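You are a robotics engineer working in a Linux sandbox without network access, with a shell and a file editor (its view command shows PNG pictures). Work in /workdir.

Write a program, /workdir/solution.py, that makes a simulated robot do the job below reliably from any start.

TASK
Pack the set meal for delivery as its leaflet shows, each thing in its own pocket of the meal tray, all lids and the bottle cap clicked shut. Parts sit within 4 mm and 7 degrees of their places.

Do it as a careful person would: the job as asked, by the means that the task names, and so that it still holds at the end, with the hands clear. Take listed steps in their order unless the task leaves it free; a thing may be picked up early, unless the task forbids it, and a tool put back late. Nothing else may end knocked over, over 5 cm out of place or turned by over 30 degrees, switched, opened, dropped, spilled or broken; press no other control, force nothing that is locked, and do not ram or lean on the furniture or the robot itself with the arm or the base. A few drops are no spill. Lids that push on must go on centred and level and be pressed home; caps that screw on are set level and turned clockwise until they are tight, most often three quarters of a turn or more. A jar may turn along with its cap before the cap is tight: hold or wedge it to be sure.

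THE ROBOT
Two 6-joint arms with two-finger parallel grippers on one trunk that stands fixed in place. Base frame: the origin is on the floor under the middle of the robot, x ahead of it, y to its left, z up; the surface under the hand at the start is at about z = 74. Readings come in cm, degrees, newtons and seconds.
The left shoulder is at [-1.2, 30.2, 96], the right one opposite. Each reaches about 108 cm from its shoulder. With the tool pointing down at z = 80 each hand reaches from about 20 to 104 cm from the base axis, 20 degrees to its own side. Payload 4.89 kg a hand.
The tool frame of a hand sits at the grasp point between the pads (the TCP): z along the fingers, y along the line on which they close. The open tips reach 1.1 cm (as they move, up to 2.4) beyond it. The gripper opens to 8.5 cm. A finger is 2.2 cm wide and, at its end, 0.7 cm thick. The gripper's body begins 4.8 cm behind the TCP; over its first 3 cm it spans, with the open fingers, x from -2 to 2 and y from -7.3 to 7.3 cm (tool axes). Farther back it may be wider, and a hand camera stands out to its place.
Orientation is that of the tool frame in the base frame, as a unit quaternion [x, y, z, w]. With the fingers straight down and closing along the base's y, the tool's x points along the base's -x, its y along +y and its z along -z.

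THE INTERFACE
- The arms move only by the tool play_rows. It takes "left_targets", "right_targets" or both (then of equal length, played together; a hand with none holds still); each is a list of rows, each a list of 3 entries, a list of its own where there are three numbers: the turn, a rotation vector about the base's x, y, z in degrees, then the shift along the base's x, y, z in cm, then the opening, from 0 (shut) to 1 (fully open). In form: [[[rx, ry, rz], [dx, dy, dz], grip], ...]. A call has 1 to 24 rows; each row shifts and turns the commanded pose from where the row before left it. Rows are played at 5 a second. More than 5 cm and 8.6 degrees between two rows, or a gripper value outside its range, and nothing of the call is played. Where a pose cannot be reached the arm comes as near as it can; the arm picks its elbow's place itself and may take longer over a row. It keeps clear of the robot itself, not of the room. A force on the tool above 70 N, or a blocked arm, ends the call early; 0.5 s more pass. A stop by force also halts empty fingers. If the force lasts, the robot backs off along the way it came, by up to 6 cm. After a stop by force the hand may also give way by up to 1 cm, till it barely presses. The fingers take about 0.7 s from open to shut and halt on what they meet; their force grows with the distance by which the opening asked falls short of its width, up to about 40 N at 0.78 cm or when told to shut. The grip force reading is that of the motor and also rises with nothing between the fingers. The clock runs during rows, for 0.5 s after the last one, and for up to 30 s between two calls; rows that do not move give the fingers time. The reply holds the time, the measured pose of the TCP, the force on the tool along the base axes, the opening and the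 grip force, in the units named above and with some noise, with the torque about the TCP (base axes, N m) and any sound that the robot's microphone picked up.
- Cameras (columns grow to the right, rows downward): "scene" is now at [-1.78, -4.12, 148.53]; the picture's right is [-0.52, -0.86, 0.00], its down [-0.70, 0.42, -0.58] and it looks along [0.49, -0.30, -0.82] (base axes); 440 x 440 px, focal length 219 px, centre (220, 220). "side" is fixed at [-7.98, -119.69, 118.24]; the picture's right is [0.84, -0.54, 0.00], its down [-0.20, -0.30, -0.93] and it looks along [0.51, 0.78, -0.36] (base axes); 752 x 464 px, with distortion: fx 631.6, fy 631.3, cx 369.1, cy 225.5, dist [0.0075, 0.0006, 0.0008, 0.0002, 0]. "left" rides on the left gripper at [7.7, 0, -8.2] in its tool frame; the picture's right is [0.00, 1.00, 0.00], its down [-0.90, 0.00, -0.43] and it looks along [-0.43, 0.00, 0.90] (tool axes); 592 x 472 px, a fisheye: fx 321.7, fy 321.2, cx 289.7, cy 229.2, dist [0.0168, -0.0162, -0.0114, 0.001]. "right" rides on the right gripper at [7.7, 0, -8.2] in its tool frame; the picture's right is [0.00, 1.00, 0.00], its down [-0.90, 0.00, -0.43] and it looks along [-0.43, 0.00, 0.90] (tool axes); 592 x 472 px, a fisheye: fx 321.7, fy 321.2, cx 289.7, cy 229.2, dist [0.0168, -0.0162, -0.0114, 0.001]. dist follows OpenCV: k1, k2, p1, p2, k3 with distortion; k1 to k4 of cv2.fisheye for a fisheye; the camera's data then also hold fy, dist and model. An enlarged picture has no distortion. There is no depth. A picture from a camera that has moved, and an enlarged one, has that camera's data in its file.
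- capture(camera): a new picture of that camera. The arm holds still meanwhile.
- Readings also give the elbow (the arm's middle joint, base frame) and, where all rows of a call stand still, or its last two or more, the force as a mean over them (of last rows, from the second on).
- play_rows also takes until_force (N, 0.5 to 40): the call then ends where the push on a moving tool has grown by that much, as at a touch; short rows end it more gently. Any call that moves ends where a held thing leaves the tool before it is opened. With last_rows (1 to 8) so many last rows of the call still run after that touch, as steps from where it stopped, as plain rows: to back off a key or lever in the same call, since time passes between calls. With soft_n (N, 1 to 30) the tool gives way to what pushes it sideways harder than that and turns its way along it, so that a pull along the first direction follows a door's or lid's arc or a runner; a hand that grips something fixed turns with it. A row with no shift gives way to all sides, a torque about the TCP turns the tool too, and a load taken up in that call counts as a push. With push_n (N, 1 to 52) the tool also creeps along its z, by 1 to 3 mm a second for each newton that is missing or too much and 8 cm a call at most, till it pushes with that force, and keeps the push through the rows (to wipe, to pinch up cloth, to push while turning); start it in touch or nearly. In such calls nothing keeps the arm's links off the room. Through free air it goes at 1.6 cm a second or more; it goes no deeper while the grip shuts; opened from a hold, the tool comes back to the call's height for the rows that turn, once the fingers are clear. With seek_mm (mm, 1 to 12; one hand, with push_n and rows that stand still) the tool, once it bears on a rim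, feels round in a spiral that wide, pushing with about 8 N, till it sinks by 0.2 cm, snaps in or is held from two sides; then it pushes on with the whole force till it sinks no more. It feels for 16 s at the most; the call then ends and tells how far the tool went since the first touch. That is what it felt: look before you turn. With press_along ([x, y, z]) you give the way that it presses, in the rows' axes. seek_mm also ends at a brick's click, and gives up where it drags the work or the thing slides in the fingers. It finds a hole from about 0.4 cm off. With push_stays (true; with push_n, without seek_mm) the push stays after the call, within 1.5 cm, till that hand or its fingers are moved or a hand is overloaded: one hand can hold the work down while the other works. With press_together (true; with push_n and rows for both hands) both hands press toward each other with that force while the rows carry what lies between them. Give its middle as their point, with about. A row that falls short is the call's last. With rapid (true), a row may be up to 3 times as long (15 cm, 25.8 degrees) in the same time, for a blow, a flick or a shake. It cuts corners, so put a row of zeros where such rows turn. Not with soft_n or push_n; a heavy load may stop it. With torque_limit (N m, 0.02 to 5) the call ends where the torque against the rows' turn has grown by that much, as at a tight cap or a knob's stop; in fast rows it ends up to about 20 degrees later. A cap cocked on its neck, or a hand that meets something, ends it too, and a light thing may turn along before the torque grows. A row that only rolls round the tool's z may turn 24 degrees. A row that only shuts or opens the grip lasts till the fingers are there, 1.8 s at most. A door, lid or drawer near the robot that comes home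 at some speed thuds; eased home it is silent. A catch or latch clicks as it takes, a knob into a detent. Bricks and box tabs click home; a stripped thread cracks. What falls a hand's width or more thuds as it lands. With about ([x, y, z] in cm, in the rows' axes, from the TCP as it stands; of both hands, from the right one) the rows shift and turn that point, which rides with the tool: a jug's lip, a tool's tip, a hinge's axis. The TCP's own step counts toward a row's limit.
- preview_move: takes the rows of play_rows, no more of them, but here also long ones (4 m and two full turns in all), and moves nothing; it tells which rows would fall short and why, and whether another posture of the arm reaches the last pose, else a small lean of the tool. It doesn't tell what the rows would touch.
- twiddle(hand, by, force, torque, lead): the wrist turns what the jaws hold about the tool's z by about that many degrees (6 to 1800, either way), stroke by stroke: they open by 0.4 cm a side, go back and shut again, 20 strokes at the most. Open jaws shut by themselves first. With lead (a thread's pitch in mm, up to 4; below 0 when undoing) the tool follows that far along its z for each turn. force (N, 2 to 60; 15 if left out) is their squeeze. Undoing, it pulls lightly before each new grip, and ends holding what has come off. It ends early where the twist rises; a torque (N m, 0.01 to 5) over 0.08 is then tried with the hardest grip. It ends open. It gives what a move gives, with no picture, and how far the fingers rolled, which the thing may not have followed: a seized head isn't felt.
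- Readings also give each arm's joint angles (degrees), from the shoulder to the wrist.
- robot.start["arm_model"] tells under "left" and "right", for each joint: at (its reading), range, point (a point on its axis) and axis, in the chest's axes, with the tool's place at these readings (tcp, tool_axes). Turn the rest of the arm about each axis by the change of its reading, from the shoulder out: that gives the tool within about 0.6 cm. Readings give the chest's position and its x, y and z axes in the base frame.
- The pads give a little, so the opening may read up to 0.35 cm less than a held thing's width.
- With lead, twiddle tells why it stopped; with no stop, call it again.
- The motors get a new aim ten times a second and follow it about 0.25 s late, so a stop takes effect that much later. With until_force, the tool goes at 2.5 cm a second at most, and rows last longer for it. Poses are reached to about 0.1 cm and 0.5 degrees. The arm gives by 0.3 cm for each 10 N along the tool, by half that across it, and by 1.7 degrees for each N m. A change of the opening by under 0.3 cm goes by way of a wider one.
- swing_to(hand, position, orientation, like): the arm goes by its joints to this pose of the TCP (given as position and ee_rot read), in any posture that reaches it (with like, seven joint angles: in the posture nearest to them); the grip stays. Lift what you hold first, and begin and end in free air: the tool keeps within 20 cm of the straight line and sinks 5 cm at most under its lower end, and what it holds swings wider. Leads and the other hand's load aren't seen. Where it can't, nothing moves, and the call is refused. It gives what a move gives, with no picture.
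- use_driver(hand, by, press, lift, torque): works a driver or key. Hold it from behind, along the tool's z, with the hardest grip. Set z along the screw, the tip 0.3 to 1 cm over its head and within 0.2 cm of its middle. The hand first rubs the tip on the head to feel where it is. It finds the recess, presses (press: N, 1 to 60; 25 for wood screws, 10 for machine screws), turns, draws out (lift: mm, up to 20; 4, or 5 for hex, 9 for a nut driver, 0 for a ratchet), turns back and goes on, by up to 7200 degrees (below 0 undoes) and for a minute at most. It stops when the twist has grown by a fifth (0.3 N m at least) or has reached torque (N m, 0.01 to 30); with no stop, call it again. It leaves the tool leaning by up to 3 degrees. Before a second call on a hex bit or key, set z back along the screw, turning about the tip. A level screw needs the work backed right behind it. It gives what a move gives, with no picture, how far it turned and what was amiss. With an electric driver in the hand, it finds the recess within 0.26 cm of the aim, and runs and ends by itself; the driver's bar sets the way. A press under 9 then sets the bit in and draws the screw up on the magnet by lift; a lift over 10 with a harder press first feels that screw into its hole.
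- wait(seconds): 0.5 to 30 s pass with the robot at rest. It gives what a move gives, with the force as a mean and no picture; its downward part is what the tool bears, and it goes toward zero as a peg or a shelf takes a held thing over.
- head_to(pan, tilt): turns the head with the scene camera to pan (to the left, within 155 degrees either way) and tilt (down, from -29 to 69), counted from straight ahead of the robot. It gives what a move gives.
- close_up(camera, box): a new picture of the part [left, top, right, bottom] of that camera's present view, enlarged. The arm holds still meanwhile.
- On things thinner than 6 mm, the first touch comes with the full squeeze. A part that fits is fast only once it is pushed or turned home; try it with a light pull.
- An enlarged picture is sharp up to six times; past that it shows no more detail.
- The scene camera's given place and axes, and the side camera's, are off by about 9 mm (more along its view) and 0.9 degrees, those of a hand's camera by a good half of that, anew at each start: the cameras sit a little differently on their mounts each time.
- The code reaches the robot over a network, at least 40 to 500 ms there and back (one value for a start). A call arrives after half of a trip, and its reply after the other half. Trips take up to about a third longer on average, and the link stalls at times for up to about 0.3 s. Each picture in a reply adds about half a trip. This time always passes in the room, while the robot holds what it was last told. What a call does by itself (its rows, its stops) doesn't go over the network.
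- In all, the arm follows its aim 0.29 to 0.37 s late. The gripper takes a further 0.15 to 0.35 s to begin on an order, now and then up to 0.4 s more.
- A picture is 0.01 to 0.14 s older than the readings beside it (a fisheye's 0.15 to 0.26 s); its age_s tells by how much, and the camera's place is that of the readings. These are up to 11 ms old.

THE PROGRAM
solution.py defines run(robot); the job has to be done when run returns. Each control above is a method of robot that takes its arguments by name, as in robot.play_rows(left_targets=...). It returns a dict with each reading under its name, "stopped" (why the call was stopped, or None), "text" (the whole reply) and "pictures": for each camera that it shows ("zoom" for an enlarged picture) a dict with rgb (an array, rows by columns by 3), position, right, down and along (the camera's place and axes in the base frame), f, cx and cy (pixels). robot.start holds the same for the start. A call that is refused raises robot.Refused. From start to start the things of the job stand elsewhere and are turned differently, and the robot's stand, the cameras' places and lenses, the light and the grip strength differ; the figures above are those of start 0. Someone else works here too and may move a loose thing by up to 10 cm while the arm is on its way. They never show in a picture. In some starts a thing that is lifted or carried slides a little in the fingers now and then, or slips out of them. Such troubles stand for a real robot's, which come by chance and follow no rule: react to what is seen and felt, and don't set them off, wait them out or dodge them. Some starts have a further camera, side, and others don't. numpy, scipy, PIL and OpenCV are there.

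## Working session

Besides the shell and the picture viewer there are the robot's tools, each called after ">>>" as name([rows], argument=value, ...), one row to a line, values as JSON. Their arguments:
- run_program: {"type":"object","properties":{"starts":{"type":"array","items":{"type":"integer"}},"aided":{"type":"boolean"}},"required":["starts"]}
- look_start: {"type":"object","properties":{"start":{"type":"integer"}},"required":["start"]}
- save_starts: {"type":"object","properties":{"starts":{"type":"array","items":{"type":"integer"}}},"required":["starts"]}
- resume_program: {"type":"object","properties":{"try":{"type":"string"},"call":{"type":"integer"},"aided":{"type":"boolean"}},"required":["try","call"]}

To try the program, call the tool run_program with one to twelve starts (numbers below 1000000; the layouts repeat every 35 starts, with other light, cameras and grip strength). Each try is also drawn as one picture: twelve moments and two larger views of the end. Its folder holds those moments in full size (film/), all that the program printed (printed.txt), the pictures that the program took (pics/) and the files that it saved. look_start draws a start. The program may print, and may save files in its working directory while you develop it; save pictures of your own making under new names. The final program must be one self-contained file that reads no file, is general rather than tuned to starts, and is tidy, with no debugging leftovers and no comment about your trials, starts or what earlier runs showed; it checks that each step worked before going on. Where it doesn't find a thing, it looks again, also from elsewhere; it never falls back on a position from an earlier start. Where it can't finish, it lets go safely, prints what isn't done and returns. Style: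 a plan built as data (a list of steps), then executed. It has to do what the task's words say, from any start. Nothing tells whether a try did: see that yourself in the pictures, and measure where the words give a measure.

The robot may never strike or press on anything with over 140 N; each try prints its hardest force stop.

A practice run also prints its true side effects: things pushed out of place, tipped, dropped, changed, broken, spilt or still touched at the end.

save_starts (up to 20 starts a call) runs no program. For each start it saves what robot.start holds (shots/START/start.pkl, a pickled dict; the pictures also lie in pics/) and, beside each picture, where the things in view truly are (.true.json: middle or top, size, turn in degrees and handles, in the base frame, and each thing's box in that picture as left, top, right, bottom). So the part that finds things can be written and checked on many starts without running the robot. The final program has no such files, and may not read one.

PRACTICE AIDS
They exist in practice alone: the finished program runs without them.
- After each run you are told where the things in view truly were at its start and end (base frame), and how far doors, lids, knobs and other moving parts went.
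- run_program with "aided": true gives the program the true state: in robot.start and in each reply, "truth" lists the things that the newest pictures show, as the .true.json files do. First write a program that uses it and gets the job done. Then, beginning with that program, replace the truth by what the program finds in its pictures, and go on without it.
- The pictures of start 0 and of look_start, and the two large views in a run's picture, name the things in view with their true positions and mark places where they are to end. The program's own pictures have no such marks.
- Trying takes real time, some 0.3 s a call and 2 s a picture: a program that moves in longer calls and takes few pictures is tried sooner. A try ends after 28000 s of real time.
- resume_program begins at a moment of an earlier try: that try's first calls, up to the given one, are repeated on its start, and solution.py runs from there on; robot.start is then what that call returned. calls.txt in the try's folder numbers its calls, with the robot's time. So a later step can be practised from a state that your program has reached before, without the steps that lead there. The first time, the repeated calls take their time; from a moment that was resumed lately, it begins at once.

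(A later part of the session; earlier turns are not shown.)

```bash
cd /workdir; cat src/f_room.py src/g_plan.py
```

```text
# ---------------------------------------------------------------- the table and what stands on it

WORK_RADIUS = 60.0  # the meal's things are looked for within this distance of the tray
ROLLING_RANGE = 36.0  # how far a fallen thing may get
TALLEST = 26.0  # what cannot be seen through is taken to be this tall
PASS_ASIDE, PASS_ABOVE = 2.3, 1.2  # the gaps kept on the way


def convex_depth(cells):
    """Signed distance, in cells, from the border of their convex hull; positive inside."""
    hull = np.zeros(cells.shape, np.uint8)
    cv2.fillConvexPoly(hull, cv2.convexHull(np.argwhere(cells)[:, ::-1].astype(np.int32)), 1)
    return ndimage.distance_transform_edt(hull) - ndimage.distance_transform_edt(1 - hull)


class Room:
    """The tray, the meal's things, the table's outline, and the heights of all that does not belong to the meal."""

    def __init__(self, tray):
        self.tray, self.loose, self.done, self.ignored = tray, [], [], []
        self.grid = Grid(tray.xy.copy(), 76.0, 1.0)
        self.depth = -tray.gap(self.grid.xy)
        self.set_heights(np.where(self.depth > -4, 0.0, TALLEST))

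    def seat(self, step):
        """The thing of this step as it sits when packed."""
        kind, foot = KINDS[step.kind], TABLE + POCKET_FLOOR
        if step.onto:
            foot += KINDS[step.onto].height - kind.sink
        return Thing(kind, *self.tray.pocket(step.onto or step.kind), foot)

    def steps_for(self, kind):
        """The steps still to do with things of this kind, those that can be done now first."""
        steps = [step for step in PLAN if step.kind == kind.name and step not in self.done]
        return sorted(steps, key=lambda step: bool(step.onto) and Step(step.onto) not in self.done)

    @property
    def packed(self):
        return [self.seat(step) for step in self.done]

    def without(self, thing):
        """The same room, less whatever stands just where this thing does."""
        room = copy(self)
        room.ignored = self.ignored + [thing.xy]
        return room

    def set_heights(self, heights):
        """Specks among the heights may be shadows: they are passed over on the way, but forbid no grasp."""
        self.heights = heights
        heights = heights * (ndimage.binary_dilation(heights > 3, iterations=2) | ndimage.binary_opening(heights, np.ones((4, 4))))
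        solid = (np.arange(TALLEST + 14)[:, None, None] <= heights) & (heights > 0)
        self.distances = ndimage.distance_transform_edt(~solid) - ndimage.distance_transform_edt(solid) + solid - 0.5

    def trace_table(self, views):
        """Finds how far inside the table's edge each cell lies."""
        bare = ndimage.binary_opening(bare_share(views, self.grid, 0.45) > 0.3, np.ones((2, 2)))
        labels, _ = ndimage.label(ndimage.binary_dilation(bare, iterations=2))
        table = bare & np.isin(labels, labels[bare & (self.tray.gap(self.grid.xy) < 8)])
        for thing in [self.tray] + self.loose:
            table |= thing.gap(self.grid.xy) < 0
        self.depth = convex_depth(table)

    def carve(self, views, bases):
        """Space is free where a view looks through it at the bare table, the tray or one of the meal's things."""
        free = np.zeros((int(TALLEST), self.grid.size, self.grid.size), bool)
        for view in views:
            clear = bare_table(view)
            for thing in [self.tray] + self.loose + self.packed:
                clear |= view.silhouette(thing.hull(1.0))
            clear = cv2.erode(clear.astype(np.uint8), np.ones((5, 5)))
            for z, level in enumerate(free, 1):
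                values, seen = view.read(view.plane(self.grid, TABLE + z)[0], clear)
                level |= seen & (values > 0)
        heights = np.cumprod(~free, 0).sum(0) * (self.depth > 3)
        near = self.depth > -12
        for base in bases:
            near |= length(self.grid.xy - base[:2]) < 50
        self.set_heights(np.where(convex_depth(near) > 0, heights, TALLEST))

    def strays(self, views, kind, centre):
        """The places about a point where one of a thing's colours shows on what was free table, the likeliest first."""
        grid = Grid(centre, ROLLING_RANGE, 0.5)
        for view, thing in product(views, self.solids):
            view.usable[view.silhouette(thing.hull(0.5))] = 0
        layer = Layer(views, grid, TABLE + 1.2)
        free = ((self.heights == 0) & (self.depth > 3))[self.grid.index(grid.xy)] & layer.seen
        match = np.max([colour_match(layer.colours, face.colour) for face in kind.sides[:1] or kind.faces], 0) * free
        match = ndimage.gaussian_filter(match, 0.25 * kind.narrow / grid.cell)
        peaks = (match == ndimage.maximum_filter(match, 31)) & (match > 0.3)
        return list(grid.xy[peaks][np.argsort(-match[peaks])])

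    @property
    def solids(self):
        return [thing for thing in [self.tray] + self.loose + self.packed
                if all(length(thing.xy - xy) > 0.01 for xy in self.ignored)]

    def distance(self, points):
        """How far points are from everything but the table's top."""
        cells = np.moveaxis((points - lift3(self.grid.xy[0, 0], TABLE))[..., ::-1], -1, 0)
        distance = ndimage.map_coordinates(self.distances, cells, order=1, mode="nearest")
        for thing in self.solids:
            aside, above = thing.gap(points[..., :2]), points[..., 2] - thing.top
            distance = np.minimum(distance, np.where((aside > 0) & (above > 0), np.hypot(aside, above), np.maximum(aside, above)))
        return distance

    def clearance(self, arm, poses, opening, load=None):
        """For each tool pose, the least gap left by the hand, the arm and the load."""
        points, radii = arm.body(poses, opening, load)
        over_table = points[..., 2] - TABLE + np.where(radii > 0, 0.0, 1.0)
        return (np.minimum(self.distance(points), over_table) - radii).min(-1)

    def passing_heights(self, arm, poses):
        """For each tool pose, the least height at which the hand, the arm and the load pass over everything."""
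        points, radii = arm.body(poses, max(arm.opening, arm.width), arm.load)
        skyline, rise = TABLE + self.heights.astype(np.float32), -np.inf
        for thing in self.solids:
            skyline = np.maximum(skyline, (thing.gap(self.grid.xy) < 0.4) * np.float32(thing.top))
        for radius in np.unique(radii):
            reach, part = radius + PASS_ASIDE, points[..., radii == radius, :]
            widened = cv2.dilate(skyline, (length(Grid(np.zeros(2), reach, 1.0).xy) <= reach).astype(np.uint8))
            rise = np.maximum(rise, (widened[self.grid.index(part[..., :2])] + radius - part[..., 2]).max(-1))
        return poses.place[..., 2] + rise + PASS_ABOVE


# ---------------------------------------------------------------- choosing grasps and ways

HIGH = TABLE + 30.0  # the TCP's height for looking round and for waiting
LEANS = (0, 8, -8, 15, -15, 22, -22, 30, 40, 48)
RELEASE_GAP = 0.25  # between each pad and the thing when it is let go
PLACE_RISE = 4.0
NEIGHBOURHOOD = 16.0  # what stands this near to a thing may be in the way of getting at it
CRUISE = TABLE + 10.7  # on long ways an empty hand stays above the tallest loose thing, wherever that stands


@dataclass
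class Grasp:
    arm: Arm
    thing: Thing
    pose: Pose  # of the tool, in the thing's frame
    span: float
    opening: float
    cost: float

    @property
    def rise(self):
        return look_rise(self.thing.kind)


def look_rise(kind):
    """How far above its grasp the hand stops to measure a thing."""
    return max(kind.height - kind.hold + 2.0, 4.0, 0.3 * kind.length)


def grasp_pose(kind, turn, lean, along):
    """The tool's pose in a thing's frame, with the pads centred on its axis or `along` from its middle."""
    pose, tip = Pose.of((0, 0, 0), turn, lean), tip_reach(kind.span(turn))
    pad = pose.carry(box_points((-1.1, 0, tip - 3.7), (1.1, 0, tip), 0.1))
    heights = pad[:, 2] - pad[:, 2].min() + kind.hold
    touching = (heights >= kind.widest[0]) & (heights <= kind.widest[1])
    return pose.shifted(lift3((along, 0) - pad[touching, :2].mean(0), kind.hold - pad[:, 2].min()))


def symmetries(thing):
    """The thing's pose in each of the turns that leave it the same."""
    return [replace(thing, yaw=thing.yaw + turn).pose for turn in range(0, 360, 180 if thing.kind.width else 10)]


def stance_costs(room, arm, poses, opening, rise, roomy):
    """How awkward it is to bring the hand straight down into each of these poses; infinite where it cannot be done."""
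    poses = Pose.stack(poses)
    (low, roll), (high, _) = (arm.posture(poses.raised(z))[:2] for z in (0, rise))
    spare, costs = np.minimum(low, high), np.full(len(low), np.inf)
    able = (spare > 0.15) & (np.abs(roll) < 169)
    if able.any():
        gap = room.clearance(arm, poses[able], opening)
        costs[able] = (np.where(gap > -0.1, 5 * np.maximum(1 - gap / roomy, 0) ** 2, np.inf)
                       + 0.4 * np.maximum(2.0 - spare[able], 0) + 0.002 * np.abs(roll[able]))
    return costs


def best_release(room, arm, load, seat):
    """The best pose in which to set a load on a seat, and its cost."""
    seats, tool = symmetries(seat), load.pose.inverse()
    costs = stance_costs(room.without(seat), arm, [pose @ tool for pose in seats], load.span + 2 * RELEASE_GAP,
                         PLACE_RISE, 0.9 if seat.foot == TABLE else 0.25)
    return seats[costs.argmin()], costs.min()


def grasp_shapes(kind, rough):
    """The (turn, lean, along, cost) of grasps, the plainest first; rough ones will do for moving a thing nearer."""
    reach = kind.length / 2 - 1.6
    turns = [0, 90] if 0 < kind.width and kind.length < 7 else [0]
    alongs = [0.0] if kind.length < 7 else [0.0, -0.3 * reach, 0.3 * reach]
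    if rough and kind.width:
        turns += [sign * skew for skew in (12, 24, 36) for sign in (-1, 1)]
        alongs += [share * reach for share in (-1, -0.65, 0.65, 1)]
    shapes = [(turn, lean, along, (0.06 if lean > 0 else -0.09) * lean + 0.5 * abs(along) + 0.15 * abs(wrap(turn, 90)))
              for turn in turns for lean in LEANS for along in alongs if rough or lean <= 30]
    return sorted(shapes, key=lambda shape: shape[3])


def best_grasp(room, arms, thing, seat=None):
    """The best grasp of a thing that also lets the same hand set it on the seat, if one is given."""
    best, kind, room = None, thing.kind, room.without(thing)
    for turn, lean, along, plainness in grasp_shapes(kind, seat is None):
        if best and best.cost < plainness + 0.5:
            break
        pose, span, skew = grasp_pose(kind, turn, lean, along), kind.span(turn), np.radians(abs(wrap(turn, 90)))
        across = span / np.cos(skew) + 3.0 * np.tan(skew)
        picks = [stand @ pose for stand in symmetries(thing)]
        for arm in arms:
            if seat and not arm.calibrated:
                continue
            cost = plainness + 0.01 * length(thing.xy - arm.base[:2]) + (0 if arm.calibrated else 3)
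            options = []
            for gap, extra in ((0.7, 0.0), (0.4, 0.8)) if arm.calibrated else ((1.2, 0.0),):
                opening = min(across + 2 * gap, FULL_OPENING)
                costs = stance_costs(room, arm, picks, opening, look_rise(kind), 0.9) + extra
                if opening > across + 0.7:
                    options.append((costs.min(), opening, costs.argmin()))
            pick_cost, opening, index = min(options, default=(np.inf, 0, 0))
            cost += pick_cost
            if seat and cost < np.inf:
                cost += best_release(room, arm, Load(kind, pose.inverse(), span), seat)[1]
            if cost < (best.cost if best else np.inf):
                best = Grasp(arm, thing, thing.pose.inverse() @ picks[index], span, opening, cost)
    return best


def best_slide(room, arms, thing):
    """How to draw a flat thing over the table till it can be gripped: an arm, its pose on the thing's top, and the shift."""
    room, kind, presses = room.without(thing), thing.kind, []
    alongs = (0, -0.33, 0.33) if kind.width else (0,)
    for yaw, lean, along in product(range(0, 360, 10), (30, 42, 54), alongs):
        pose = Pose.of((0, 0, 0), yaw, lean)
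        spot = thing.xy + along * kind.length * heading(thing.yaw) + 0.2 * kind.narrow * heading(yaw)
        presses.append(pose.shifted(lift3(spot, thing.top) - pose.carry(fingertips(0)[0])))
    shifts = lift3(Grid(np.zeros(2), 14, 2.0).xy.reshape(-1, 2), 0.0) if kind.height < 4 else []
    for shift in sorted(shifts, key=length):
        way = np.outer((0, 0.25, 0.5, 0.75, 1), shift)
        if room.distance(thing.hull() + way[1:, None]).min() < 0.8:
            continue
        for arm in arms:
            costs = sum(stance_costs(room, arm, [pose.shifted(step) for pose in presses], 0.0, 2.5, 0.9) for step in way[::2])
            if costs.min() < np.inf and best_grasp(room, arms, replace(thing, xy=thing.xy + 0.85 * shift[:2])):
                return arm, presses[costs.argmin()], shift
    return None


def rescue_options(kind, pose, turn):
    """Ways to grip a thing that leans or lies: the thing's pose, the tool's, and how awkward that is."""
    tips, floor = fingertips(kind.span(turn)), pose.carry(kind.corners())[:, 2].min() + 0.1
    if pose.axes[2, 2] > -0.7:
        spins = turn3("z", range(0, 360, 180 if kind.width else 10))
    else:  # what stands on its head is gripped as if it lay, so that it gets a quarter turn
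        spins = [turn3("z", yaw) @ turn3("y", 90) @ turn3("z", spin) for yaw in range(0, 360, 20) for spin in (0, 180)]
    for lean in (0, 15, -15, 30, -30) + (52, 60, 68) * bool(kind.sides):
        held = grasp_pose(kind, turn, lean, 0.0)
        for spin, rise in product(spins, (0.0, 0.25, 0.5) + (1.0,) * (kind.height > 3)):
            stand = turned_about(kind.middle, pose, spin)
            tool = (stand @ held).raised(rise)
            roll, lack = abs(tool.axes[2, 1]), floor - tool.carry(tips)[:, 2].min()
            if roll < 0.57 and -42 < tool.lean < 64:
                if kind.sides and lack > 0 and abs(tool.lean) > 10:
                    tool = tool.shifted(tool.axes[:, 0] * np.clip(lack / tool.axes[2, 0], -1, 1))
                lowest = min(tool.carry(tips)[:, 2].min() - floor, (stand.inverse() @ tool).carry(tips)[:, 2].min(), 0)
                yield stand, tool, 0.02 * abs(lean) + 0.03 * abs(tool.lean) + 4.8 * roll + 6 * (rise / kind.height + lowest ** 2)


def rescue_grasp(room, arms, kind, pose):
    """The best grasp for standing a fallen thing up: an arm, the tool's pose, the load and the opening; or None."""
    best = (np.inf, None)
    for turn in [0, 90] if 0 < kind.width and kind.length < 7 else [0]:
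        span, options = kind.span(turn), list(rescue_options(kind, pose, turn))
        for arm, (gap, extra) in product([arm for arm in arms if arm.calibrated and options], ((0.9, 0.0), (0.5, 1.0))):
            stands, tools, costs = zip(*options)
            total = stance_costs(room, arm, tools, span + 2 * gap, 5.0, 0.25) + costs + extra
            at = total.argmin()
            if total[at] < best[0]:
                best = (total[at], (arm, tools[at], Load(kind, tools[at].inverse() @ stands[at], span), span + 2 * gap))
    return best[1]


def as_it_rests(kind, pose):
    """A kind and a pose by which a thing that lies, or stands on its head, can be moved without being turned over."""
    if abs(pose.axes[2, 2]) > 0.7:
        return kind, turned_about(kind.middle, pose, turn3("x", 180 * (pose.axes[2, 2] < 0)))
    high = kind.narrow
    lying = replace(kind, length=kind.height, width=kind.length, height=high, hold=0.2 * high, widest=(0.3 * high, 0.7 * high))
    return lying, Pose(pose.carry(kind.middle) - lying.middle, turn3("z", bearing(pose.axes[:2, 2])))


def stopovers(room, arm, load, origin, seat):
    """The load as it can be left at free places on the table, those on the way from origin to seat first."""
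    kind = load.kind
    spots = room.grid.xy[::2, ::2][room.depth[::2, ::2] > 5]
    spots = spots[room.distance(lift3(spots, TABLE + 0.5)) > kind.narrow / 2 + 2.5]
    for xy in spots[np.argsort(1.2 * length(spots - origin) + length(spots - seat.xy))][:500]:
        for yaw in range(0, 180, 30 if kind.width else 180):
            stop = Thing(kind, xy, float(yaw), TABLE)
            rim = stop.hull()
            if room.distance(rim).min() > 2.5 and room.depth[room.grid.index(rim[:, :2])].min() > 3:
                stand, cost = best_release(room, arm, load, stop)
                if cost < 2.0:
                    yield replace(stop, yaw=float(bearing(stand.axes[:2, 0])))


def route(room, arm, goal):
    """Poses that lead over all that is on the way to the goal. A load goes slowly, over the table and as low as it can."""
    start, load = arm.pose, arm.load
    far = length(goal.place[:2] - start.place[:2])
    bows, swerves = ((0, 0.1, -0.1, 0.2, -0.2, 0.33, -0.33), (0, 0.12, -0.12)) if load else ((0, 0.15, -0.15), (0,))
    ways = arm.arcs(goal, 2.0 if load else 3.5, min(far, 50) * np.array([(bow, swerve) for bow in bows for swerve in swerves]))
    if load:
        heights = np.maximum(*(end.place[2] - 0.7 * length(ways.place[..., :2] - end.place[:2]) for end in (start, goal)))
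    else:
        heights = max(start.place[2], goal.place[2], CRUISE * (far > 10))
    for _ in range(3):
        passing = room.passing_heights(arm, arm.within_reach(ways.at_height(heights)))
        heights = np.maximum(heights, ndimage.maximum_filter1d(passing, 3))
    ways = arm.within_reach(ways.at_height(ndimage.grey_closing(heights, (1, 4), mode="nearest")))
    heights, tolls = ways.place[..., 2], 1.0
    if load:
        xy = ways.place[..., :2]
        tolls = (1 + 0.6 * (heights - heights.min()) + np.clip(3 - room.tray.gap(xy), 0, 3)
                 + 3 * np.clip(5 - room.depth[room.grid.index(xy)], 0, 8))
    steps = length(np.diff(ways.place, axis=1, prepend=ways.place[:, :1]))
    way = ways[(steps * tolls).sum(1).argmin()]
    up, down = ([arm.within_reach(end.at_height(z)) for z in np.arange(end.place[2] + 2, top - 1, 2 if load else 4)]
                for end, top in ((start, way.place[0, 2]), (goal, way.place[-1, 2])))
    return up + list(way) + down[::-1] + [goal]
```

```bash
cd /workdir; sed -n 1,290p src/h_work.py
```

```text
# ---------------------------------------------------------------- the job

TRIES, STEP_TIME = 10, 900.0  # a step is given up after so many tries or seconds
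NEARBY = 14.0  # a thing that is not where it had been is first looked for within this distance
NUDGES = ((0, 0), (0, 0), (0.12, 0.07), (-0.12, -0.07))  # along and across a seat, for one aim after another


class Missing(Trouble):
    """A thing has to be looked for about this place; it may have fallen there."""

    def __init__(self, reason, kind, xy, fallen=False):
        super().__init__(reason)
        self.kind, self.xy, self.fallen = kind, xy, fallen


def coverage(view, pose, points):
    """How well the camera that took this view would see the points with its hand in another pose."""
    move = view.tool @ pose.inverse()
    points = move.carry(points)
    way = view.place - points
    return view.sample(points[None])[1][0] * np.clip((way @ move.axes[:, 2] / length(way) - 0.6) / 0.25, 0, 1)


def between_pads(tool, thing):
    """The thing's pose in the tool frame once the pads have centred and squared it."""
    across = tool.axes[:2, 1]
    squared = replace(thing, xy=thing.xy - across * ((thing.xy - tool.place[:2]) @ across),
                      yaw=thing.yaw + wrap(tool.yaw - thing.yaw, 90))
    return tool.inverse() @ squared.pose


def is_seated(pose, seat):
    """Whether a thing in this pose lies level on the bottom of its seat."""
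    foot = pose.carry(seat.kind.corners())[:len(seat.hull()) // 2]
    return bool(np.abs(foot[:, 2] - seat.foot).max() < 0.25 and seat.gap(foot[:, :2]).max() < 0.45)


class Packer:
    def __init__(self, robot):
        self.link = Link(robot)
        self.arms = [Arm(self.link, hand) for hand in HANDS]
        self.room, self.out = None, list(self.arms)
        self.falls = {}  # for each kind, where one last fell

    # ---- moving

    def park(self, arm):
        side = 20 if arm.hand == "left" else -20
        arm.opening = FULL_OPENING if arm.pose.place[2] > HIGH - 1 else arm.opening
        arm.follow(route(self.room, arm, Pose.of(lift3(arm.base[:2] + 34 * heading(side), HIGH), 0)))
        self.out.remove(arm)

    def travel(self, arm, goal):
        for other in [other for other in self.out if other is not arm]:
            self.park(other)
        self.out = [arm]
        arm.follow(route(self.room, arm, goal), rest=2)

    # ---- looking

    def find_tray(self):
        """Spots the tray in the first pictures or, failing that, with the head turned to one side after another."""
        views = [arm.first_view for arm in self.arms] + [View(self.link.robot.start, "scene")]
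        for pan in (0, 35, -35, 70, -70, None):
            tray, score = max((spot_tray([view], np.array([60.0, 0.0]), 60, TABLE + TRAY_TOP) for view in views), key=lambda s: s[1])
            note('tray', tray.xy, tray.yaw, score)  #dbg
            if score > LEAST_TRAY_MATCH:
                return tray
            if pan is not None:
                self.link.call("head_to", pan=pan, tilt=50)
                views = [View(self.link.robot.capture(camera="scene"), "scene")]
        raise Trouble("the tray is not in sight")

    def calibrate(self, arm):
        """Views of the tray from all round give its pose, and show how the camera really sits on the hand."""
        room, known, views = self.room, self.room.tray, []
        outward = bearing(room.tray.xy - arm.base[:2])
        for turn, rise, lean, back in ((0, 30, 0, 6), (-70, 14, 0, 2), (-120, 26, 0, 2), (120, 26, 12, 2), (70, 14, -10, 2)):
            place = lift3(room.tray.xy - back * heading(outward + turn), TABLE + rise)
            self.travel(arm, arm.within_reach(Pose.of(place, outward + turn, lean)))
            views.append(arm.look())
            if len(views) == 1:
                room.tray = spot_tray(views, room.tray.xy, 8, room.tray.top)[0]
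        tray, arm.mount, share, _ = fit_tray(views, room.tray, mount=arm.mount, spans=(1.2, 0.8, 0.5, 0.25, 0.15, 0.15))
        note('calibrated', arm.hand, tray.xy, tray.yaw, arm.mount, share)  #dbg
        if any(other.calibrated for other in self.arms) and length(known.xy - tray.xy) < 0.6:
            arm.bias, tray = lift3(known.xy - tray.xy, 0.0), known
        room.tray, arm.calibrated = tray, share > 0.5
        return views

    def look_over(self, cells, had, most):
        """Takes the views that add most to what has been seen of these points."""
        room, options, chosen = self.room, [], []
        arms = [arm for arm in self.arms if arm.calibrated]
        for xy in room.grid.xy[::8, ::8].reshape(-1, 2):
            for arm in arms:
                outward = bearing(xy - arm.base[:2])
                beyond = room.depth[room.grid.index(np.array([xy, xy + 12 * heading(outward)]))]
                nearest = min(length(xy - other.base[:2]) for other in arms)
                if beyond[0] < -12 or beyond[1] < -4 or length(cells[:, :2] - xy).min() > 25 or length(xy - arm.base[:2]) > nearest + 15:
                    continue
                for turn, lean in ((0, 0), (80, 0), (-80, 0), (155, 25), (-155, 25)):
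                    pose = Pose.of(lift3(xy, HIGH), outward + turn, lean)
                    if arm.reaches(pose):
                        options.append((arm, pose, coverage(arm.first_view, pose, cells)))
        while options and len(chosen) < most:
            arm, pose, cover = max(options, key=lambda option: option[2] @ 0.35 ** had)
            if cover @ 0.35 ** had < min(4.0, 0.05 * len(cells)):
                break
            had = had + cover
            chosen.append((arm, pose))
            options = [option for option in options if length(option[1].place - pose.place) > 10]
        views = []
        for arm in sorted(arms, key=lambda arm: arm not in self.out):
            poses = [pose for owner, pose in chosen if owner is arm]
            while poses:
                pose = poses.pop(int(np.argmin([arm.strides(pose, ROW_SHIFT) for pose in poses])))
                self.travel(arm, pose)
                if arm.opening < FULL_OPENING:
                    arm.set_opening(FULL_OPENING)
                views.append(arm.look())
        return views

    def lacking(self):
        """The kinds, each as often as it is lacking, that are neither packed nor known to stand somewhere."""
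        kinds = [KINDS[step.kind] for step in PLAN if step not in self.room.done]
        for thing in self.room.loose:
            kinds.remove(thing.kind)
        return kinds

    def spot(self, views, centre, radius, strict=False):
        """Notes the lacking things that the views show; if strict, only clear ones that stand where the table was free."""
        room, grid = self.room, Grid(centre, radius + 10, 0.25)
        cells = room.grid.index(grid.xy)
        allowed = (room.tray.gap(grid.xy) > 0.5) & (length(grid.xy - centre) < radius)
        allowed &= room.distances[0][cells] > 0.5 if strict else room.depth[cells] > -8
        candidates = spot_things(views, set(self.lacking()), grid, TABLE, allowed)
        room.loose += choose_apart(candidates, self.lacking(), room.loose, CLEAR_MATCH if strict else LEAST_MATCH)
        note('spotted', [(t.kind.name, t.xy.round(1).tolist(), round(t.score, 2)) for t in room.loose], 'lacking', [k.name for k in self.lacking()])  #dbg

    def cells(self, centre, radius):
        room = self.room
        wanted = (room.depth > -3) & (length(room.grid.xy - centre) < radius) & (room.tray.gap(room.grid.xy) > 0)
        return lift3(room.grid.xy[::3, ::3][wanted[::3, ::3]], TABLE + 2)

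    def survey(self):
        self.room = Room(self.find_tray())
        room, views = self.room, []
        for arm in self.arms:
            self.park(arm)
        arms = sorted(self.arms, key=lambda arm: length(room.tray.xy - arm.base[:2]))
        for arm in arms:
            if arm is arms[0] or length(room.tray.xy - arm.base[:2]) < 88:
                views += self.calibrate(arm)
        room.trace_table(views)
        cells = self.cells(room.tray.xy, WORK_RADIUS - 6)
        views += self.look_over(cells, sum(coverage(view, view.tool, cells) for view in views), 18)
        for arm in arms:
            own = [view for view in views if view.camera == arm.hand]
            if own:
                arm.cast = colour_cast(own)
                for view in own:
                    view.rebalance(arm.cast)
        room.trace_table(views)
        self.spot(views, room.tray.xy, WORK_RADIUS)
        room.trace_table(views)
        room.carve(views, [arm.base for arm in arms])
        dump_room(self)  #dbg

    def search(self, centre, radius, strict=False):
        cells = self.cells(centre, radius)
        views = self.look_over(cells, np.zeros(len(cells)), 18 if radius > NEARBY else 4)
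        self.spot(views, centre, radius, strict)
        return views

    def look_round(self, centre):
        """Close views of a place from all sides."""
        arms = [arm for arm in self.arms if arm.calibrated]
        arm = min(arms, key=lambda arm: length(centre - arm.base[:2]) - 10 * (arm in self.out))
        outward, views = bearing(centre - arm.base[:2]), []
        for turn, lean in ((-145, 0), (-72, 0), (0, 0), (72, 0), (145, 0)):
            pose = arm.within_reach(Pose.of(lift3(centre, TABLE + 16), outward + turn, lean))
            pose = pose.at_height(max(pose.place[2], self.room.passing_heights(arm, pose)))
            self.travel(arm, arm.within_reach(pose))
            if arm.opening < FULL_OPENING:
                arm.set_opening(FULL_OPENING)
            views.append(arm.look())
        return views

    def hide_things(self, view, tray):
        """Leaves the meal's things out of a view, the packed ones where they would be in this tray."""
        room = copy(self.room)
        room.tray = tray
        for thing in room.packed + room.loose:
            view.hide(thing.kind, thing.pose, 0.05)
        return view

    def track_tray(self, arm, view, focus):
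        """Measures the tray anew; says whether it was about where it had been, and looks for it if not."""
        room, views = self.room, []
        tray, _, share, count = fit_tray([self.hide_things(view, room.tray)], room.tray, focus)
        note('  tray', tray.xy - room.tray.xy, round(tray.yaw - room.tray.yaw, 2), round(share, 2), count)  #dbg
        if share > 0.4 and count > 15:
            room.tray = tray
            return True
        for turn in (-60, 60, 0, -120, 120):
            yaw = bearing(room.tray.xy - arm.base[:2]) + turn
            self.travel(arm, arm.within_reach(Pose.of(lift3(room.tray.xy + 2 * heading(yaw), TABLE + 24), yaw)))
            views.append(arm.look())
            if len(views) > 1:
                rough = spot_tray(views, room.tray.xy, 14, room.tray.top)[0]
                cleared = [self.hide_things(deepcopy(view), rough) for view in views]
                tray, _, share, count = fit_tray(cleared, rough, spans=(1.2, 0.8, 0.5, 0.25, 0.15))
                note('!! tray sought', tray.xy - room.tray.xy, round(tray.yaw - room.tray.yaw, 2), round(share, 2), count)  #dbg
                if share > 0.42 and count > 80:
                    room.tray = tray
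                    return False
        raise Trouble("the tray was not found again")

    # ---- handling

    def measure(self, arm, thing, wary):
        """Measures a loose thing from close by, and returns how far it stands from where it was believed to be."""
        view = arm.look()
        seen = fit_standing(view, thing, 2.6, 8.0)
        tag('pick', thing, seen)  #dbg
        shift, upturned = length(seen.xy - thing.xy), shows_hollow([view], thing.kind, seen.pose)
        if seen.score < LEAST_FIT or upturned or (wary or shift > 1.0) and not fills_its_place(view, seen):
            self.room.loose.remove(thing)
            raise Missing(f"the {thing.kind.name} was not standing where it had been", thing.kind, thing.xy)
        thing.xy, thing.yaw = seen.xy, seen.yaw
        return shift

    def slide(self, thing, arm, pose, shift):
        """Presses the shut fingers on a thing and draws it over the table."""
        note('== slide', thing.kind.name, arm.hand, pose.place, pose.yaw, pose.lean, shift)  #dbg
        arm.opening = FULL_OPENING
        self.travel(arm, arm.within_reach(pose.raised(4.0)))
        if self.measure(arm, thing, True) < 1.0:
            arm.set_opening(0.0)
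            arm.follow([pose.raised(1.0)], 1.5)
            if arm.lower(pose.place[2] - 1.0, 3.0, 0.25):
                felt('touched', arm, pose)  #dbg
                arm.play(arm.rows_through([arm.pose.shifted(shift)], 0.6), push_n=7.0, press_along=[0, 0, -1])
            felt('slid', arm, pose)  #dbg
            arm.follow([arm.within_reach(arm.pose.raised(4.0))])
            self.room.loose.remove(thing)
            self.search(thing.xy + shift[:2], NEARBY)

    def pick(self, grasp, wary):
        """Grips a thing; returns False if it stands elsewhere than believed, so that the grasp has to be planned anew."""
        arm, thing = grasp.arm, grasp.thing
        arm.opening = grasp.opening
        self.travel(arm, (thing.pose @ grasp.pose).raised(grasp.rise))
        if self.measure(arm, thing, wary) > 1.0:
            return False
        if self.grip(grasp):
            return True
        self.room.loose.remove(thing)
        raise Missing(f"the {thing.kind.name} was not gripped", thing.kind, thing.xy)

    def grip(self, grasp):
        """Goes down round the thing and shuts the fingers; says whether they hold it, else backs off."""
        arm, thing, goal = grasp.arm, grasp.thing, grasp.thing.pose @ grasp.pose
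        arm.settle(goal.at_height(arm.pose.place[2]), 0.15)
        if not arm.lower(goal.place[2] + 0.05, 6.0, 0.5):
            arm.settle(goal, 0.15)
            arm.set_opening(0.0)
            note('  gripped', arm.width, grasp.span, arm.force, (goal.inverse() @ arm.pose).place)  #dbg
            if abs(arm.width - grasp.span) < 0.45:
                arm.load = Load(thing.kind, between_pads(arm.pose, thing), arm.width)
                self.room.loose.remove(thing)
                return True
            arm.set_opening(max(grasp.opening, arm.width + 0.5))
        arm.follow([goal.raised(grasp.rise)])
        return False

    def lookout(self, arm, goal):
        """A pose over the goal from which the camera sees the seat, past the load or through it."""
        kind = arm.load.kind
        wide = kind.narrow
        for rise in np.arange(1.5 if kind.see_through else 3.0, 12, 1.5):
            if kind.see_through:
                shifts = [(0.0, 0.0)]
            elif kind.width:
                shifts = [(0.0, side * (1.3 * wide + 0.6)) for side in (1, -1)]
            else:
                shifts = [(max(wide + 0.3 - rise * np.tan(np.radians(36 - goal.lean)), 0.0), 0.0)]
```

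```bash
cd /workdir; sed -n 291,560p src/h_work.py; cat src/z_dbg.py src/z_tip.py
```

```text
            poses = [goal.shifted(lift3(turn2(goal.yaw) @ shift, kind.sink + rise)) for shift in shifts]
            for pose in sorted(poses, key=lambda pose: length(pose.place[:2] - self.room.tray.xy)):
                if arm.reaches(pose) and self.room.clearance(arm, pose, arm.width, arm.load) > 0.8:
                    return pose
        return arm.within_reach(goal.raised(kind.sink + 5.0))

    def aim(self, arm, step, nudge):
        """Measures the load and its seat in one picture; returns the tool's pose that seats it, or None to look anew."""
        room, load = self.room, arm.load
        seat = room.seat(step)
        stand, cost = best_release(room, arm, load, seat)
        if cost == np.inf:
            raise Trouble(f"the {step.kind} cannot be put in place as it is held")
        self.travel(arm, self.lookout(arm, stand @ load.pose.inverse()))
        view, expected = arm.look(), arm.pose @ load.pose
        pose, score = fit_held(view, load.kind, expected)
        if score < LEAST_FIT:
            raise Trouble(f"the {step.kind} does not sit properly in the fingers")
        load.pose = arm.pose.inverse() @ pose
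        view.hide(load.kind, pose, 0.1)
        below = step.onto and fit_standing(view, room.seat(Step(step.onto)), 0.3, 2.0)
        if step.onto: tag('below', room.seat(Step(step.onto)), below)  #dbg
        slid = length(pose.carry(load.kind.corners()) - expected.carry(load.kind.corners())).max() > 0.8
        if not self.track_tray(arm, view, seat.xy) or slid:
            return None
        target = below if below and below.score > LEAST_FIT else room.seat(step)
        target = replace(seat, xy=target.xy + turn2(target.yaw) @ nudge,
                         yaw=target.yaw + bearing(stand.axes[:2, 0]) - seat.yaw)
        return target.pose @ load.pose.inverse()

    def insert(self, arm, step, goal):
        """Lowers the load into its seat and presses a lid till it clicks; says whether it went home, else backs off."""
        kind, floor, clicks = arm.load.kind, goal.place[2], self.link.clicks

        def short():
            return arm.pose.place[2] - floor

        def home():
            return self.link.clicks > clicks if step.onto else short() < 0.25

        hover = goal.raised(kind.sink + 0.3)
        arm.follow([goal.at_height(arm.pose.place[2]), hover], 2.0, 0)
        arm.settle(hover, 0.05)
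        felt('hover', arm, goal)  #dbg
        arm.lower(floor - 0.5, min(12.0, 65 / kind.length), 0.25)
        felt('lowered', arm, goal)  #dbg
        if short() > kind.sink - 0.3 and kind.length < 7:
            arm.play([STILL] * 2, push_n=15.0, seek_mm=3.0, press_along=[0, 0, -1])
            felt('sought', arm, goal)  #dbg
        if (home() or short() > -0.2) and short() < kind.sink - 0.3:
            for force in (20.0, 32.0) if step.onto else (10.0,):
                if not home():
                    arm.lower(floor - 0.3 - 0.03 * force, force, 0.2)
                    felt('pressed', arm, goal)  #dbg
            if home() or abs(short()) < (0.2 if step.onto else 0.3 if kind.length > 7 else 0.45):
                return True
        arm.follow([arm.pose.at_height(floor + kind.sink + 1.0)], 1.0, 0)
        return False

    def release(self, arm, gap, rise):
        """Opens the fingers by this gap on each side and draws the hand straight up."""
        arm.load = None
        arm.set_opening(min(arm.width + 2 * gap, FULL_OPENING))
        arm.follow([arm.within_reach(arm.pose.raised(rise))], 1.5, 2)

    def place(self, arm, step):
        clicks = self.link.clicks
        for nudge in NUDGES:
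            goal = self.aim(arm, step, nudge)
            if goal and self.insert(arm, step, goal):
                break
        else:
            raise Trouble(f"the {step.kind} would not go home")
        seat, deep = self.room.seat(step), arm.pose.place[2] < goal.place[2] + 0.25
        self.release(arm, RELEASE_GAP, look_rise(seat.kind))
        seen = fit_standing(arm.look(), seat, 0.8, 6.0)
        tag('placed', seat, seen)  #dbg
        if not (self.link.clicks > clicks if step.onto else deep and seen.score > LEAST_FIT):
            raise Missing(f"the {step.kind} may not be in its place", seat.kind, seat.xy, True)
        self.room.done.append(step)

    def set_down(self, arm, stops):
        """Leaves the load on the table, at the first of these places, and returns it as it then stands."""
        load, stop = arm.load, next(stops, None)
        if not stop:
            raise Trouble(f"there is no free place for the {load.kind.name}")
        goal = stop.pose @ load.pose.inverse()
        note('  set down at', stop.xy, stop.yaw)  #dbg
        self.travel(arm, goal.raised(2.0))
        arm.lower(goal.place[2] - 1.0, 4.0, 0.25)
        felt('set down', arm, goal)  #dbg
        self.release(arm, 0.7, look_rise(load.kind))
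        return stop

    def let_go(self, arm, seat):
        """Frees the hand after a mishap: a load goes onto the table nearby, and the fingers leave what they touch."""
        with suppress(Trouble):
            if arm.load:
                self.set_down(arm, stopovers(self.room, arm, arm.load, arm.pose.place[:2], seat))
                return
        with suppress(Trouble):
            if arm.load:
                arm.lower(TABLE, 4.0, 0.5)
            self.release(arm, 0.5, 6.0)

    @contextmanager
    def carrying(self, arm, seat):
        """Whatever goes wrong with a load leaves the hand free and the thing to be looked for."""
        try:
            yield
        except Missing:
            raise
        except Trouble as trouble:
            note('!!', trouble, arm.pose.place, arm.width)  #dbg
            behind = 0 if arm.load else 7.0 * arm.course
            self.let_go(arm, seat)
            raise Missing(str(trouble), seat.kind, arm.pose.place[:2] - behind, True) from trouble

    def move_nearer(self, arm, seat):
        """Leaves the load on the table where one grasp will do to pack it."""
        stops = stopovers(self.room, arm, arm.load, arm.pose.place[:2], seat)
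        self.room.loose.append(self.set_down(arm, (stop for stop in stops if best_grasp(self.room, self.arms, stop, seat))))

    def make_way(self, thing):
        """Slides a thing that no grasp reaches to where one does or, failing that, takes its nearest neighbour away."""
        room, rim = self.room, thing.hull()[:, :2]
        slide = best_slide(room, self.arms, thing)
        if slide:
            return self.slide(thing, *slide)
        near = [other for other in room.loose if other is not thing and other.gap(rim).min() < NEIGHBOURHOOD]
        grasps = (best_grasp(room, self.arms, other) for other in sorted(near, key=lambda other: other.gap(rim).min()))
        grasp = next(filter(None, grasps), None)
        if not grasp:
            raise OutOfReach(f"the {thing.kind.name} is out of reach")
        arm, seat = grasp.arm, room.seat(room.steps_for(grasp.thing.kind)[0])
        note('== clear', seat.kind.name, 'from', thing.kind.name)  #dbg
        if self.pick(grasp, False):
            with self.carrying(arm, seat):
                stops = stopovers(room, arm, arm.load, grasp.thing.xy, seat)
                room.loose.append(self.set_down(arm, (stop for stop in stops if stop.gap(rim).min() > NEIGHBOURHOOD)))

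    def locate(self, kind, centre, enough):
        """The pose of a thing that has fallen, or None. It is looked for about the place, then wherever it may have got to."""
        room, known, sights = self.room, list(self.room.loose), []

        def examine(place):
            sights.append(find_fallen(self.look_round(place), kind, place, known + room.packed))
            return sights[-1][1] > enough

        if not examine(centre) and not (sights[0][1] > LEAST_SURENESS and examine(sights[0][0].place[:2])):
            views = self.search(centre, ROLLING_RANGE, strict=True)
            standing, room.loose = [thing.xy for thing in room.loose if thing.kind is kind and thing not in known], known
            note('  strays', [s.round(1).tolist() for s in standing + room.strays(views, kind, centre)])  #dbg
            halves = room.tray.to_base(np.outer((-0.25, 0.25), (TRAY_SIZE[0], 0)))
            places = room.strays(views, kind, centre)[:3] + [half for half in halves if length(half - centre) < 25]
            any(examine(place) for place in standing + sorted(places, key=lambda place: length(place - centre)))
        pose, sureness = max(sights, key=lambda sight: sight[1])
        return pose if sureness > LEAST_SURENESS else None

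    def rescue(self, kind, pose, seat):
        """Stands a fallen thing on the table, or brings it one move nearer to that; returns where it is then."""
        room, arms = self.room, self.arms
        grasp = rescue_grasp(room, arms, kind, pose) or rescue_grasp(room, arms, *as_it_rests(kind, pose))
        if not grasp:
            raise Missing(f"the {kind.name} has fallen where it cannot be gripped", kind, pose.place[:2], True)
        arm, goal, load, opening = grasp
        note('  rescue', arm.hand, goal.place, 'yaw %.0f lean %.0f roll %.2f' % (goal.yaw, goal.lean, goal.axes[2, 1]), load.span, opening, 'AS IT RESTS' * (load.kind is not kind))  #dbg

        def useful(stop):
            rest = stop.pose @ (goal @ load.pose).inverse() @ pose
            return best_grasp(room, arms, stop, seat) if rest.axes[2, 2] > 0.9 else rescue_grasp(room, arms, kind, rest)

        above = goal.shifted(-look_rise(kind) * goal.axes[:, 2])
        self.travel(arm, arm.within_reach(above.raised(3.0)))
        arm.opening = opening
        arm.follow([above], rest=4)
        arm.look()  #dbg
        if arm.feel(goal, 5.0, 0.3):
            arm.follow([arm.pose.raised(0.1)])
        arm.set_opening(0.0)
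        felt('rescued w %.2f' % arm.width, arm, goal)  #dbg
        with self.carrying(arm, seat):
            if abs(arm.width - load.span) > 0.6:
                raise Trouble(f"the fallen {kind.name} was not gripped")
            arm.load = Load(load.kind, arm.pose.inverse() @ goal @ load.pose, arm.width)
            arm.follow([arm.pose.raised(2.5)], 0.8, 0)
            arm.look()  #dbg
            return self.set_down(arm, filter(useful, stopovers(room, arm, arm.load, arm.pose.place[:2], seat))).xy

    def recover(self, kind, centre, enough):
        """Finds a thing that has fallen, and moves it till it is seen to stand on the table or to sit in its place."""
        room, step = self.room, self.room.steps_for(kind)[0]
        for _ in range(5):
            pose = self.locate(kind, centre, enough)
            if not pose:
                return
            if is_seated(pose, room.seat(step)):
                return room.done.append(step)
            if pose.axes[2, 2] > np.cos(np.radians(8)) and pose.place[2] < TABLE + 0.5 and room.tray.gap(pose.place[:2]) > 0:
                return room.loose.append(Thing(kind, pose.place[:2], float(bearing(pose.axes[:2, 0])), TABLE))
            centre, enough = self.rescue(kind, pose, room.seat(step)), LEAST_SURENESS

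    def attempt(self, step, wary):
        """Packs the step's thing or, if no single grasp will do for that, moves it to a better place."""
        room, seat = self.room, self.room.seat(step)
        things = [thing for thing in room.loose if thing.kind is seat.kind]
        direct = [grasp for grasp in (best_grasp(room, self.arms, thing, seat) for thing in things) if grasp]
        grasps = direct or [grasp for grasp in (best_grasp(room, self.arms, thing) for thing in things) if grasp]
        if not grasps:
            return self.make_way(things[0])
        grasp = min(grasps, key=lambda grasp: grasp.cost + 0.3 * (grasp.arm not in self.out))
        arm = grasp.arm
        note('==', step, 'RELAY' * (not direct), arm.hand, 'lean %.0f' % grasp.pose.lean, 'turn %.0f' % grasp.pose.yaw, grasp.pose.place, 'cost %.2f' % grasp.cost, 't', self.link.reading['time_s'])  #dbg
        if self.pick(grasp, wary):
            with self.carrying(arm, seat):
                if direct:
                    self.place(arm, step)
                else:
                    self.move_nearer(arm, seat)

    def carry_out(self, step):
        """Tries a step till it is done. A lost thing is looked for where it was last, and then everywhere."""
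        room, kind, lost = self.room, KINDS[step.kind], None
        deadline = self.link.reading["time_s"] + STEP_TIME
        for count in range(TRIES):
            try:
                if lost and lost.kind in self.lacking() and (lost.fallen or count > 1):
                    self.recover(lost.kind, lost.xy, max(1.0 - 0.1 * count, LEAST_SURENESS))
                    if step in room.done:
                        return
                if lost and lost.kind in self.lacking():
                    self.search(lost.xy, NEARBY)
                lost = None
                if all(thing.kind is not kind for thing in room.loose):
                    self.search(room.tray.xy, WORK_RADIUS)
                if all(thing.kind is not kind for thing in room.loose):
                    raise Missing(f"the {step.kind} is not in sight", kind, self.falls.get(kind, room.tray.xy), True)
                self.attempt(step, count == 0)
            except Trouble as trouble:
                print(f"{step}: {trouble}")
                note('!!', trouble)  #dbg
                if isinstance(trouble, OutOfReach):
                    return
                lost = trouble if isinstance(trouble, Missing) else None
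                if lost and lost.fallen:
                    self.falls[lost.kind] = lost.xy
            if step in room.done or self.link.reading["time_s"] > deadline:
                return

    def work_through(self, plan):
        """Carries out the steps that are still to do, but presses no lid onto a thing that is not packed."""
        for step in plan:
            if step not in self.room.done and (not step.onto or Step(step.onto) in self.room.done):
                self.carry_out(step)


def run(robot):
    packer = Packer(robot)
    try:
        packer.survey()
        packer.work_through(PLAN)
        if len(packer.room.done) < len(PLAN):
            packer.room.loose.clear()
            packer.work_through(PLAN)
        for arm in list(packer.out):
            packer.park(arm)
    except Trouble as trouble:
        print(f"Stopped: {trouble}")
    left = [str(step) for step in PLAN if not packer.room or step not in packer.room.done]
    print("Not done: " + ", ".join(left) if left else "The meal is packed.")


import pickle, time
np.set_printoptions(precision=2, suppress=True, linewidth=200)
LOG, SHOTS, STATE = [], [], {}
NM = {'kimchi cup':'kimchi','pickled radish cup':'radish','spinach cup':'spinach','braised bean cup':'beans','carrot salad cup':'carrot','rice tub':'rice','rolled omelette tub':'omelette','foil rice roll':'roll','yoghurt drink':'yoghurt','soy sauce bottle':'soy','seaweed packet':'seaweed','cutlery box':'cutlery','round lid':'cup lid'}
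def note(*a):
    LOG.append(' '.join(str(round(x, 2)) if isinstance(x, float) else str(x) for x in a))
def odd(r, arguments):
    STATE['calls'] = STATE.get('calls', 0) + 1
    extra = [l[:260] for l in r['text'].split('\n') if l.strip() and not l.startswith(('left_', 'right_', 'chest', 'head', 'time_s', 'truth')) and 'joints allow a turn' not in l]
    extra = [l for l in extra if not l.startswith('stopped in')]
    if extra or (r['stopped'] and 'as much as was asked' not in r['stopped']): note('     >', r['time_s'], (r['stopped'] or '').replace('the force on the tool changed by as much as was asked', 'touch').split('; the commanded')[0], extra)
def keep(arm, reply):
    picture = reply['pictures'][arm.hand]
    SHOTS.append(dict(hand=arm.hand, pic={k: v for k, v in picture.items() if k != 'rgb'}, jpg=cv2.imencode('.jpg', picture['rgb'], [cv2.IMWRITE_JPEG_QUALITY, 97, cv2.IMWRITE_JPEG_SAMPLING_FACTOR, cv2.IMWRITE_JPEG_SAMPLING_FACTOR_444])[1],
                      place=arm.pose.place, axes=arm.pose.axes, width=arm.width, mount=arm.mount, cast=arm.cast, tags=[], truth=reply.get('truth'), t=arm.link.reading['time_s']))
def plain(t): return dict(kind=t.kind.name, xy=t.xy.copy(), yaw=t.yaw, foot=t.foot, score=t.score)
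def tag_held(view, kind, pose, firm, score, slid, better):
    T = view.tool.inverse()
    d = lambda p, q: np.r_[(T @ q).place - (T @ p).place, Rotation.from_matrix((T @ q).axes @ (T @ p).axes.T).as_rotvec(degrees=True)]
    note('  held #%d' % (len(SHOTS) - 1), d(pose, firm), round(score, 2), 'slid', d(pose, slid), round(better, 2), 'w', view.opening, 'SLID' * (better > SLID_GAIN * score + 0.02))
    if not SHOTS: return
    SHOTS[-1]['tags'].append(('held', kind.name, (pose.place, pose.axes), (firm.place, firm.axes), (slid.place, slid.axes)))
    for t in SHOTS[-1]['truth'] or []:
        if NM.get(t['name']) == kind.name and length(np.array(t['centre']) - pose.place) < 6:
            note('      truth held', (np.array(t['centre']) - pose.carry(np.array([0, 0, kind.height / 2]))) @ view.tool.axes, 'tilt', t['tilt'])
def tag(what, *a):
    n = len(SHOTS) - 1
    SHOTS[-1]['tags'].append((what, plain(a[0]), plain(a[1])))
    more = ''
    for t in SHOTS[-1]['truth'] or []:
        if length(np.array(t['centre'][:2]) - a[1].xy) < 1.5 and NM.get(t['name']) == a[1].kind.name:
            more = '| truth %s %s tilt %s z %s' % (np.array(t['centre'][:2]) - a[1].xy, round(wrap(t['yaw'] - a[1].yaw, 90), 1) if a[1].kind.width else '', t['tilt'], t['foot_top_z'][0])
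    note(' ', what, '#%d' % n, a[1].xy, a[1].xy - a[0].xy, round(a[1].yaw - a[0].yaw, 2), 'fit', round(a[1].score, 2), more)
def tag_fallen(kind, n, centre, known, fits, lying, match):
    P = lambda p: (p.place, p.axes)
    if not SHOTS: return
    SHOTS[-1]['tags'].append(('fallen', kind.name, n, centre, [plain(t) for t in known], [(a, b, P(p)) for a, b, p in fits], lying and P(lying), match))
    tilt = lambda p: round(float(np.degrees(np.arccos(np.clip(p.axes[2, 2], -1, 1)))))
    mid = lambda p: p.carry(np.array([0, 0, kind.height / 2]))
    note('  fallen #%d' % (len(SHOTS) - 1), kind.name, 'about', centre, [(round(float(a / max(b, 1e-6)), 2), round(b, 2), mid(p).round(1).tolist(), tilt(p)) for a, b, p in fits[:2]], lying and ('lying', round(match, 2), mid(lying).round(1).tolist(), tilt(lying)))
    for s in SHOTS[-n:]:
        T = [t for t in s['truth'] or [] if NM.get(t['name']) == kind.name and length(np.array(t['centre'][:2]) - centre) < 20 and all(length(k.xy - t['centre'][:2]) > 1 for k in known if k.kind is kind)]
        if T: note('      truth', [(t['centre'], t['tilt'], t['yaw']) for t in T]); break
def felt(what, arm, goal):
    r = arm.link.reading
    note('  ' + what, (arm.pose.place - goal.place), 'yaw %.2f' % wrap(arm.pose.yaw - goal.yaw), 'F', arm.force, 'T', r[arm.hand + '_wrist_torque'], 'clicks', arm.link.clicks)
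def dump_room(packer):
    r = packer.room
    STATE['room'] = dict(tray=(r.tray.xy, r.tray.yaw), centre=r.grid.centre, heights=r.heights, depth=r.depth, loose=[plain(t) for t in r.loose], n=len(SHOTS),
                         mounts={a.hand: a.mount for a in packer.arms}, casts={a.hand: a.cast for a in packer.arms}, cal={a.hand: a.calibrated for a in packer.arms})
_run = run
def run(robot):
    t0 = time.time(); c0 = time.process_time()
    try:
        _run(robot)
    except Exception:
        import traceback; note(traceback.format_exc()); print(traceback.format_exc()[-600:])
    finally:
        note('real %.0f s cpu %.0f s, %d pictures, %d calls' % (time.time() - t0, time.process_time() - c0, len(SHOTS), STATE.get('calls', 0)))
        open('log.txt', 'w').write('\n'.join(LOG) + '\n')
        pickle.dump(dict(shots=SHOTS, **STATE), open('shots.pkl', 'wb'))
        print(LOG[-1], 'troubles', sum(l.startswith('!!') for l in LOG))


# practice only: tips things over on purpose, to exercise the recovery
import random as _random
_wt, _aim = Packer.work_through, Packer.aim
TIP = dict(left={'radish': 1, 'beans': 1, 'soy': 1, 'seaweed': 1, 'cap': 3}, rng=None)
def work_through(self, plan):
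    _wt(self, [s for s in PLAN if s.kind in TIP['left']])
    note('DONE', [str(s) for s in self.room.done]); print(LOG[-1])
    self.room.done[:] = list(PLAN)
def aim(self, arm, step, nudge):
    if TIP['rng'] is None: TIP['rng'] = _random.Random(int(1000 * abs(self.room.tray.xy.sum())))
    if TIP['left'].get(step.kind, 0) <= 0: return _aim(self, arm, step, nudge)
    TIP['left'][step.kind] -= 1
    rng, p = TIP['rng'], arm.pose
    arm.follow([arm.within_reach(p.raised(4.0))])
    stop = next(stopovers(self.room, arm, arm.load, self.room.tray.xy, self.room.seat(step)))
    if step.kind == 'cap':
        goal = Pose.of(lift3(stop.xy, TABLE + rng.uniform(5, 9)), arm.pose.yaw, rng.choice([20, 40, 60]))
    else:
        goal = Pose.of(lift3(stop.xy, TABLE + 5.5), arm.pose.yaw, 62)
    if not arm.reaches(goal) or self.room.clearance(arm, goal, 6.0) < 0.5:
        goal = Pose.of(goal.place, bearing(stop.xy - arm.base[:2]), goal.lean)
    self.travel(arm, arm.within_reach(goal))
    arm.load = None; arm.set_opening(min(arm.width + 2.5, 8.5)); arm.course = np.zeros(2)
    raise Trouble('DROP ' + step.kind)
Packer.work_through, Packer.aim = work_through, aim
```

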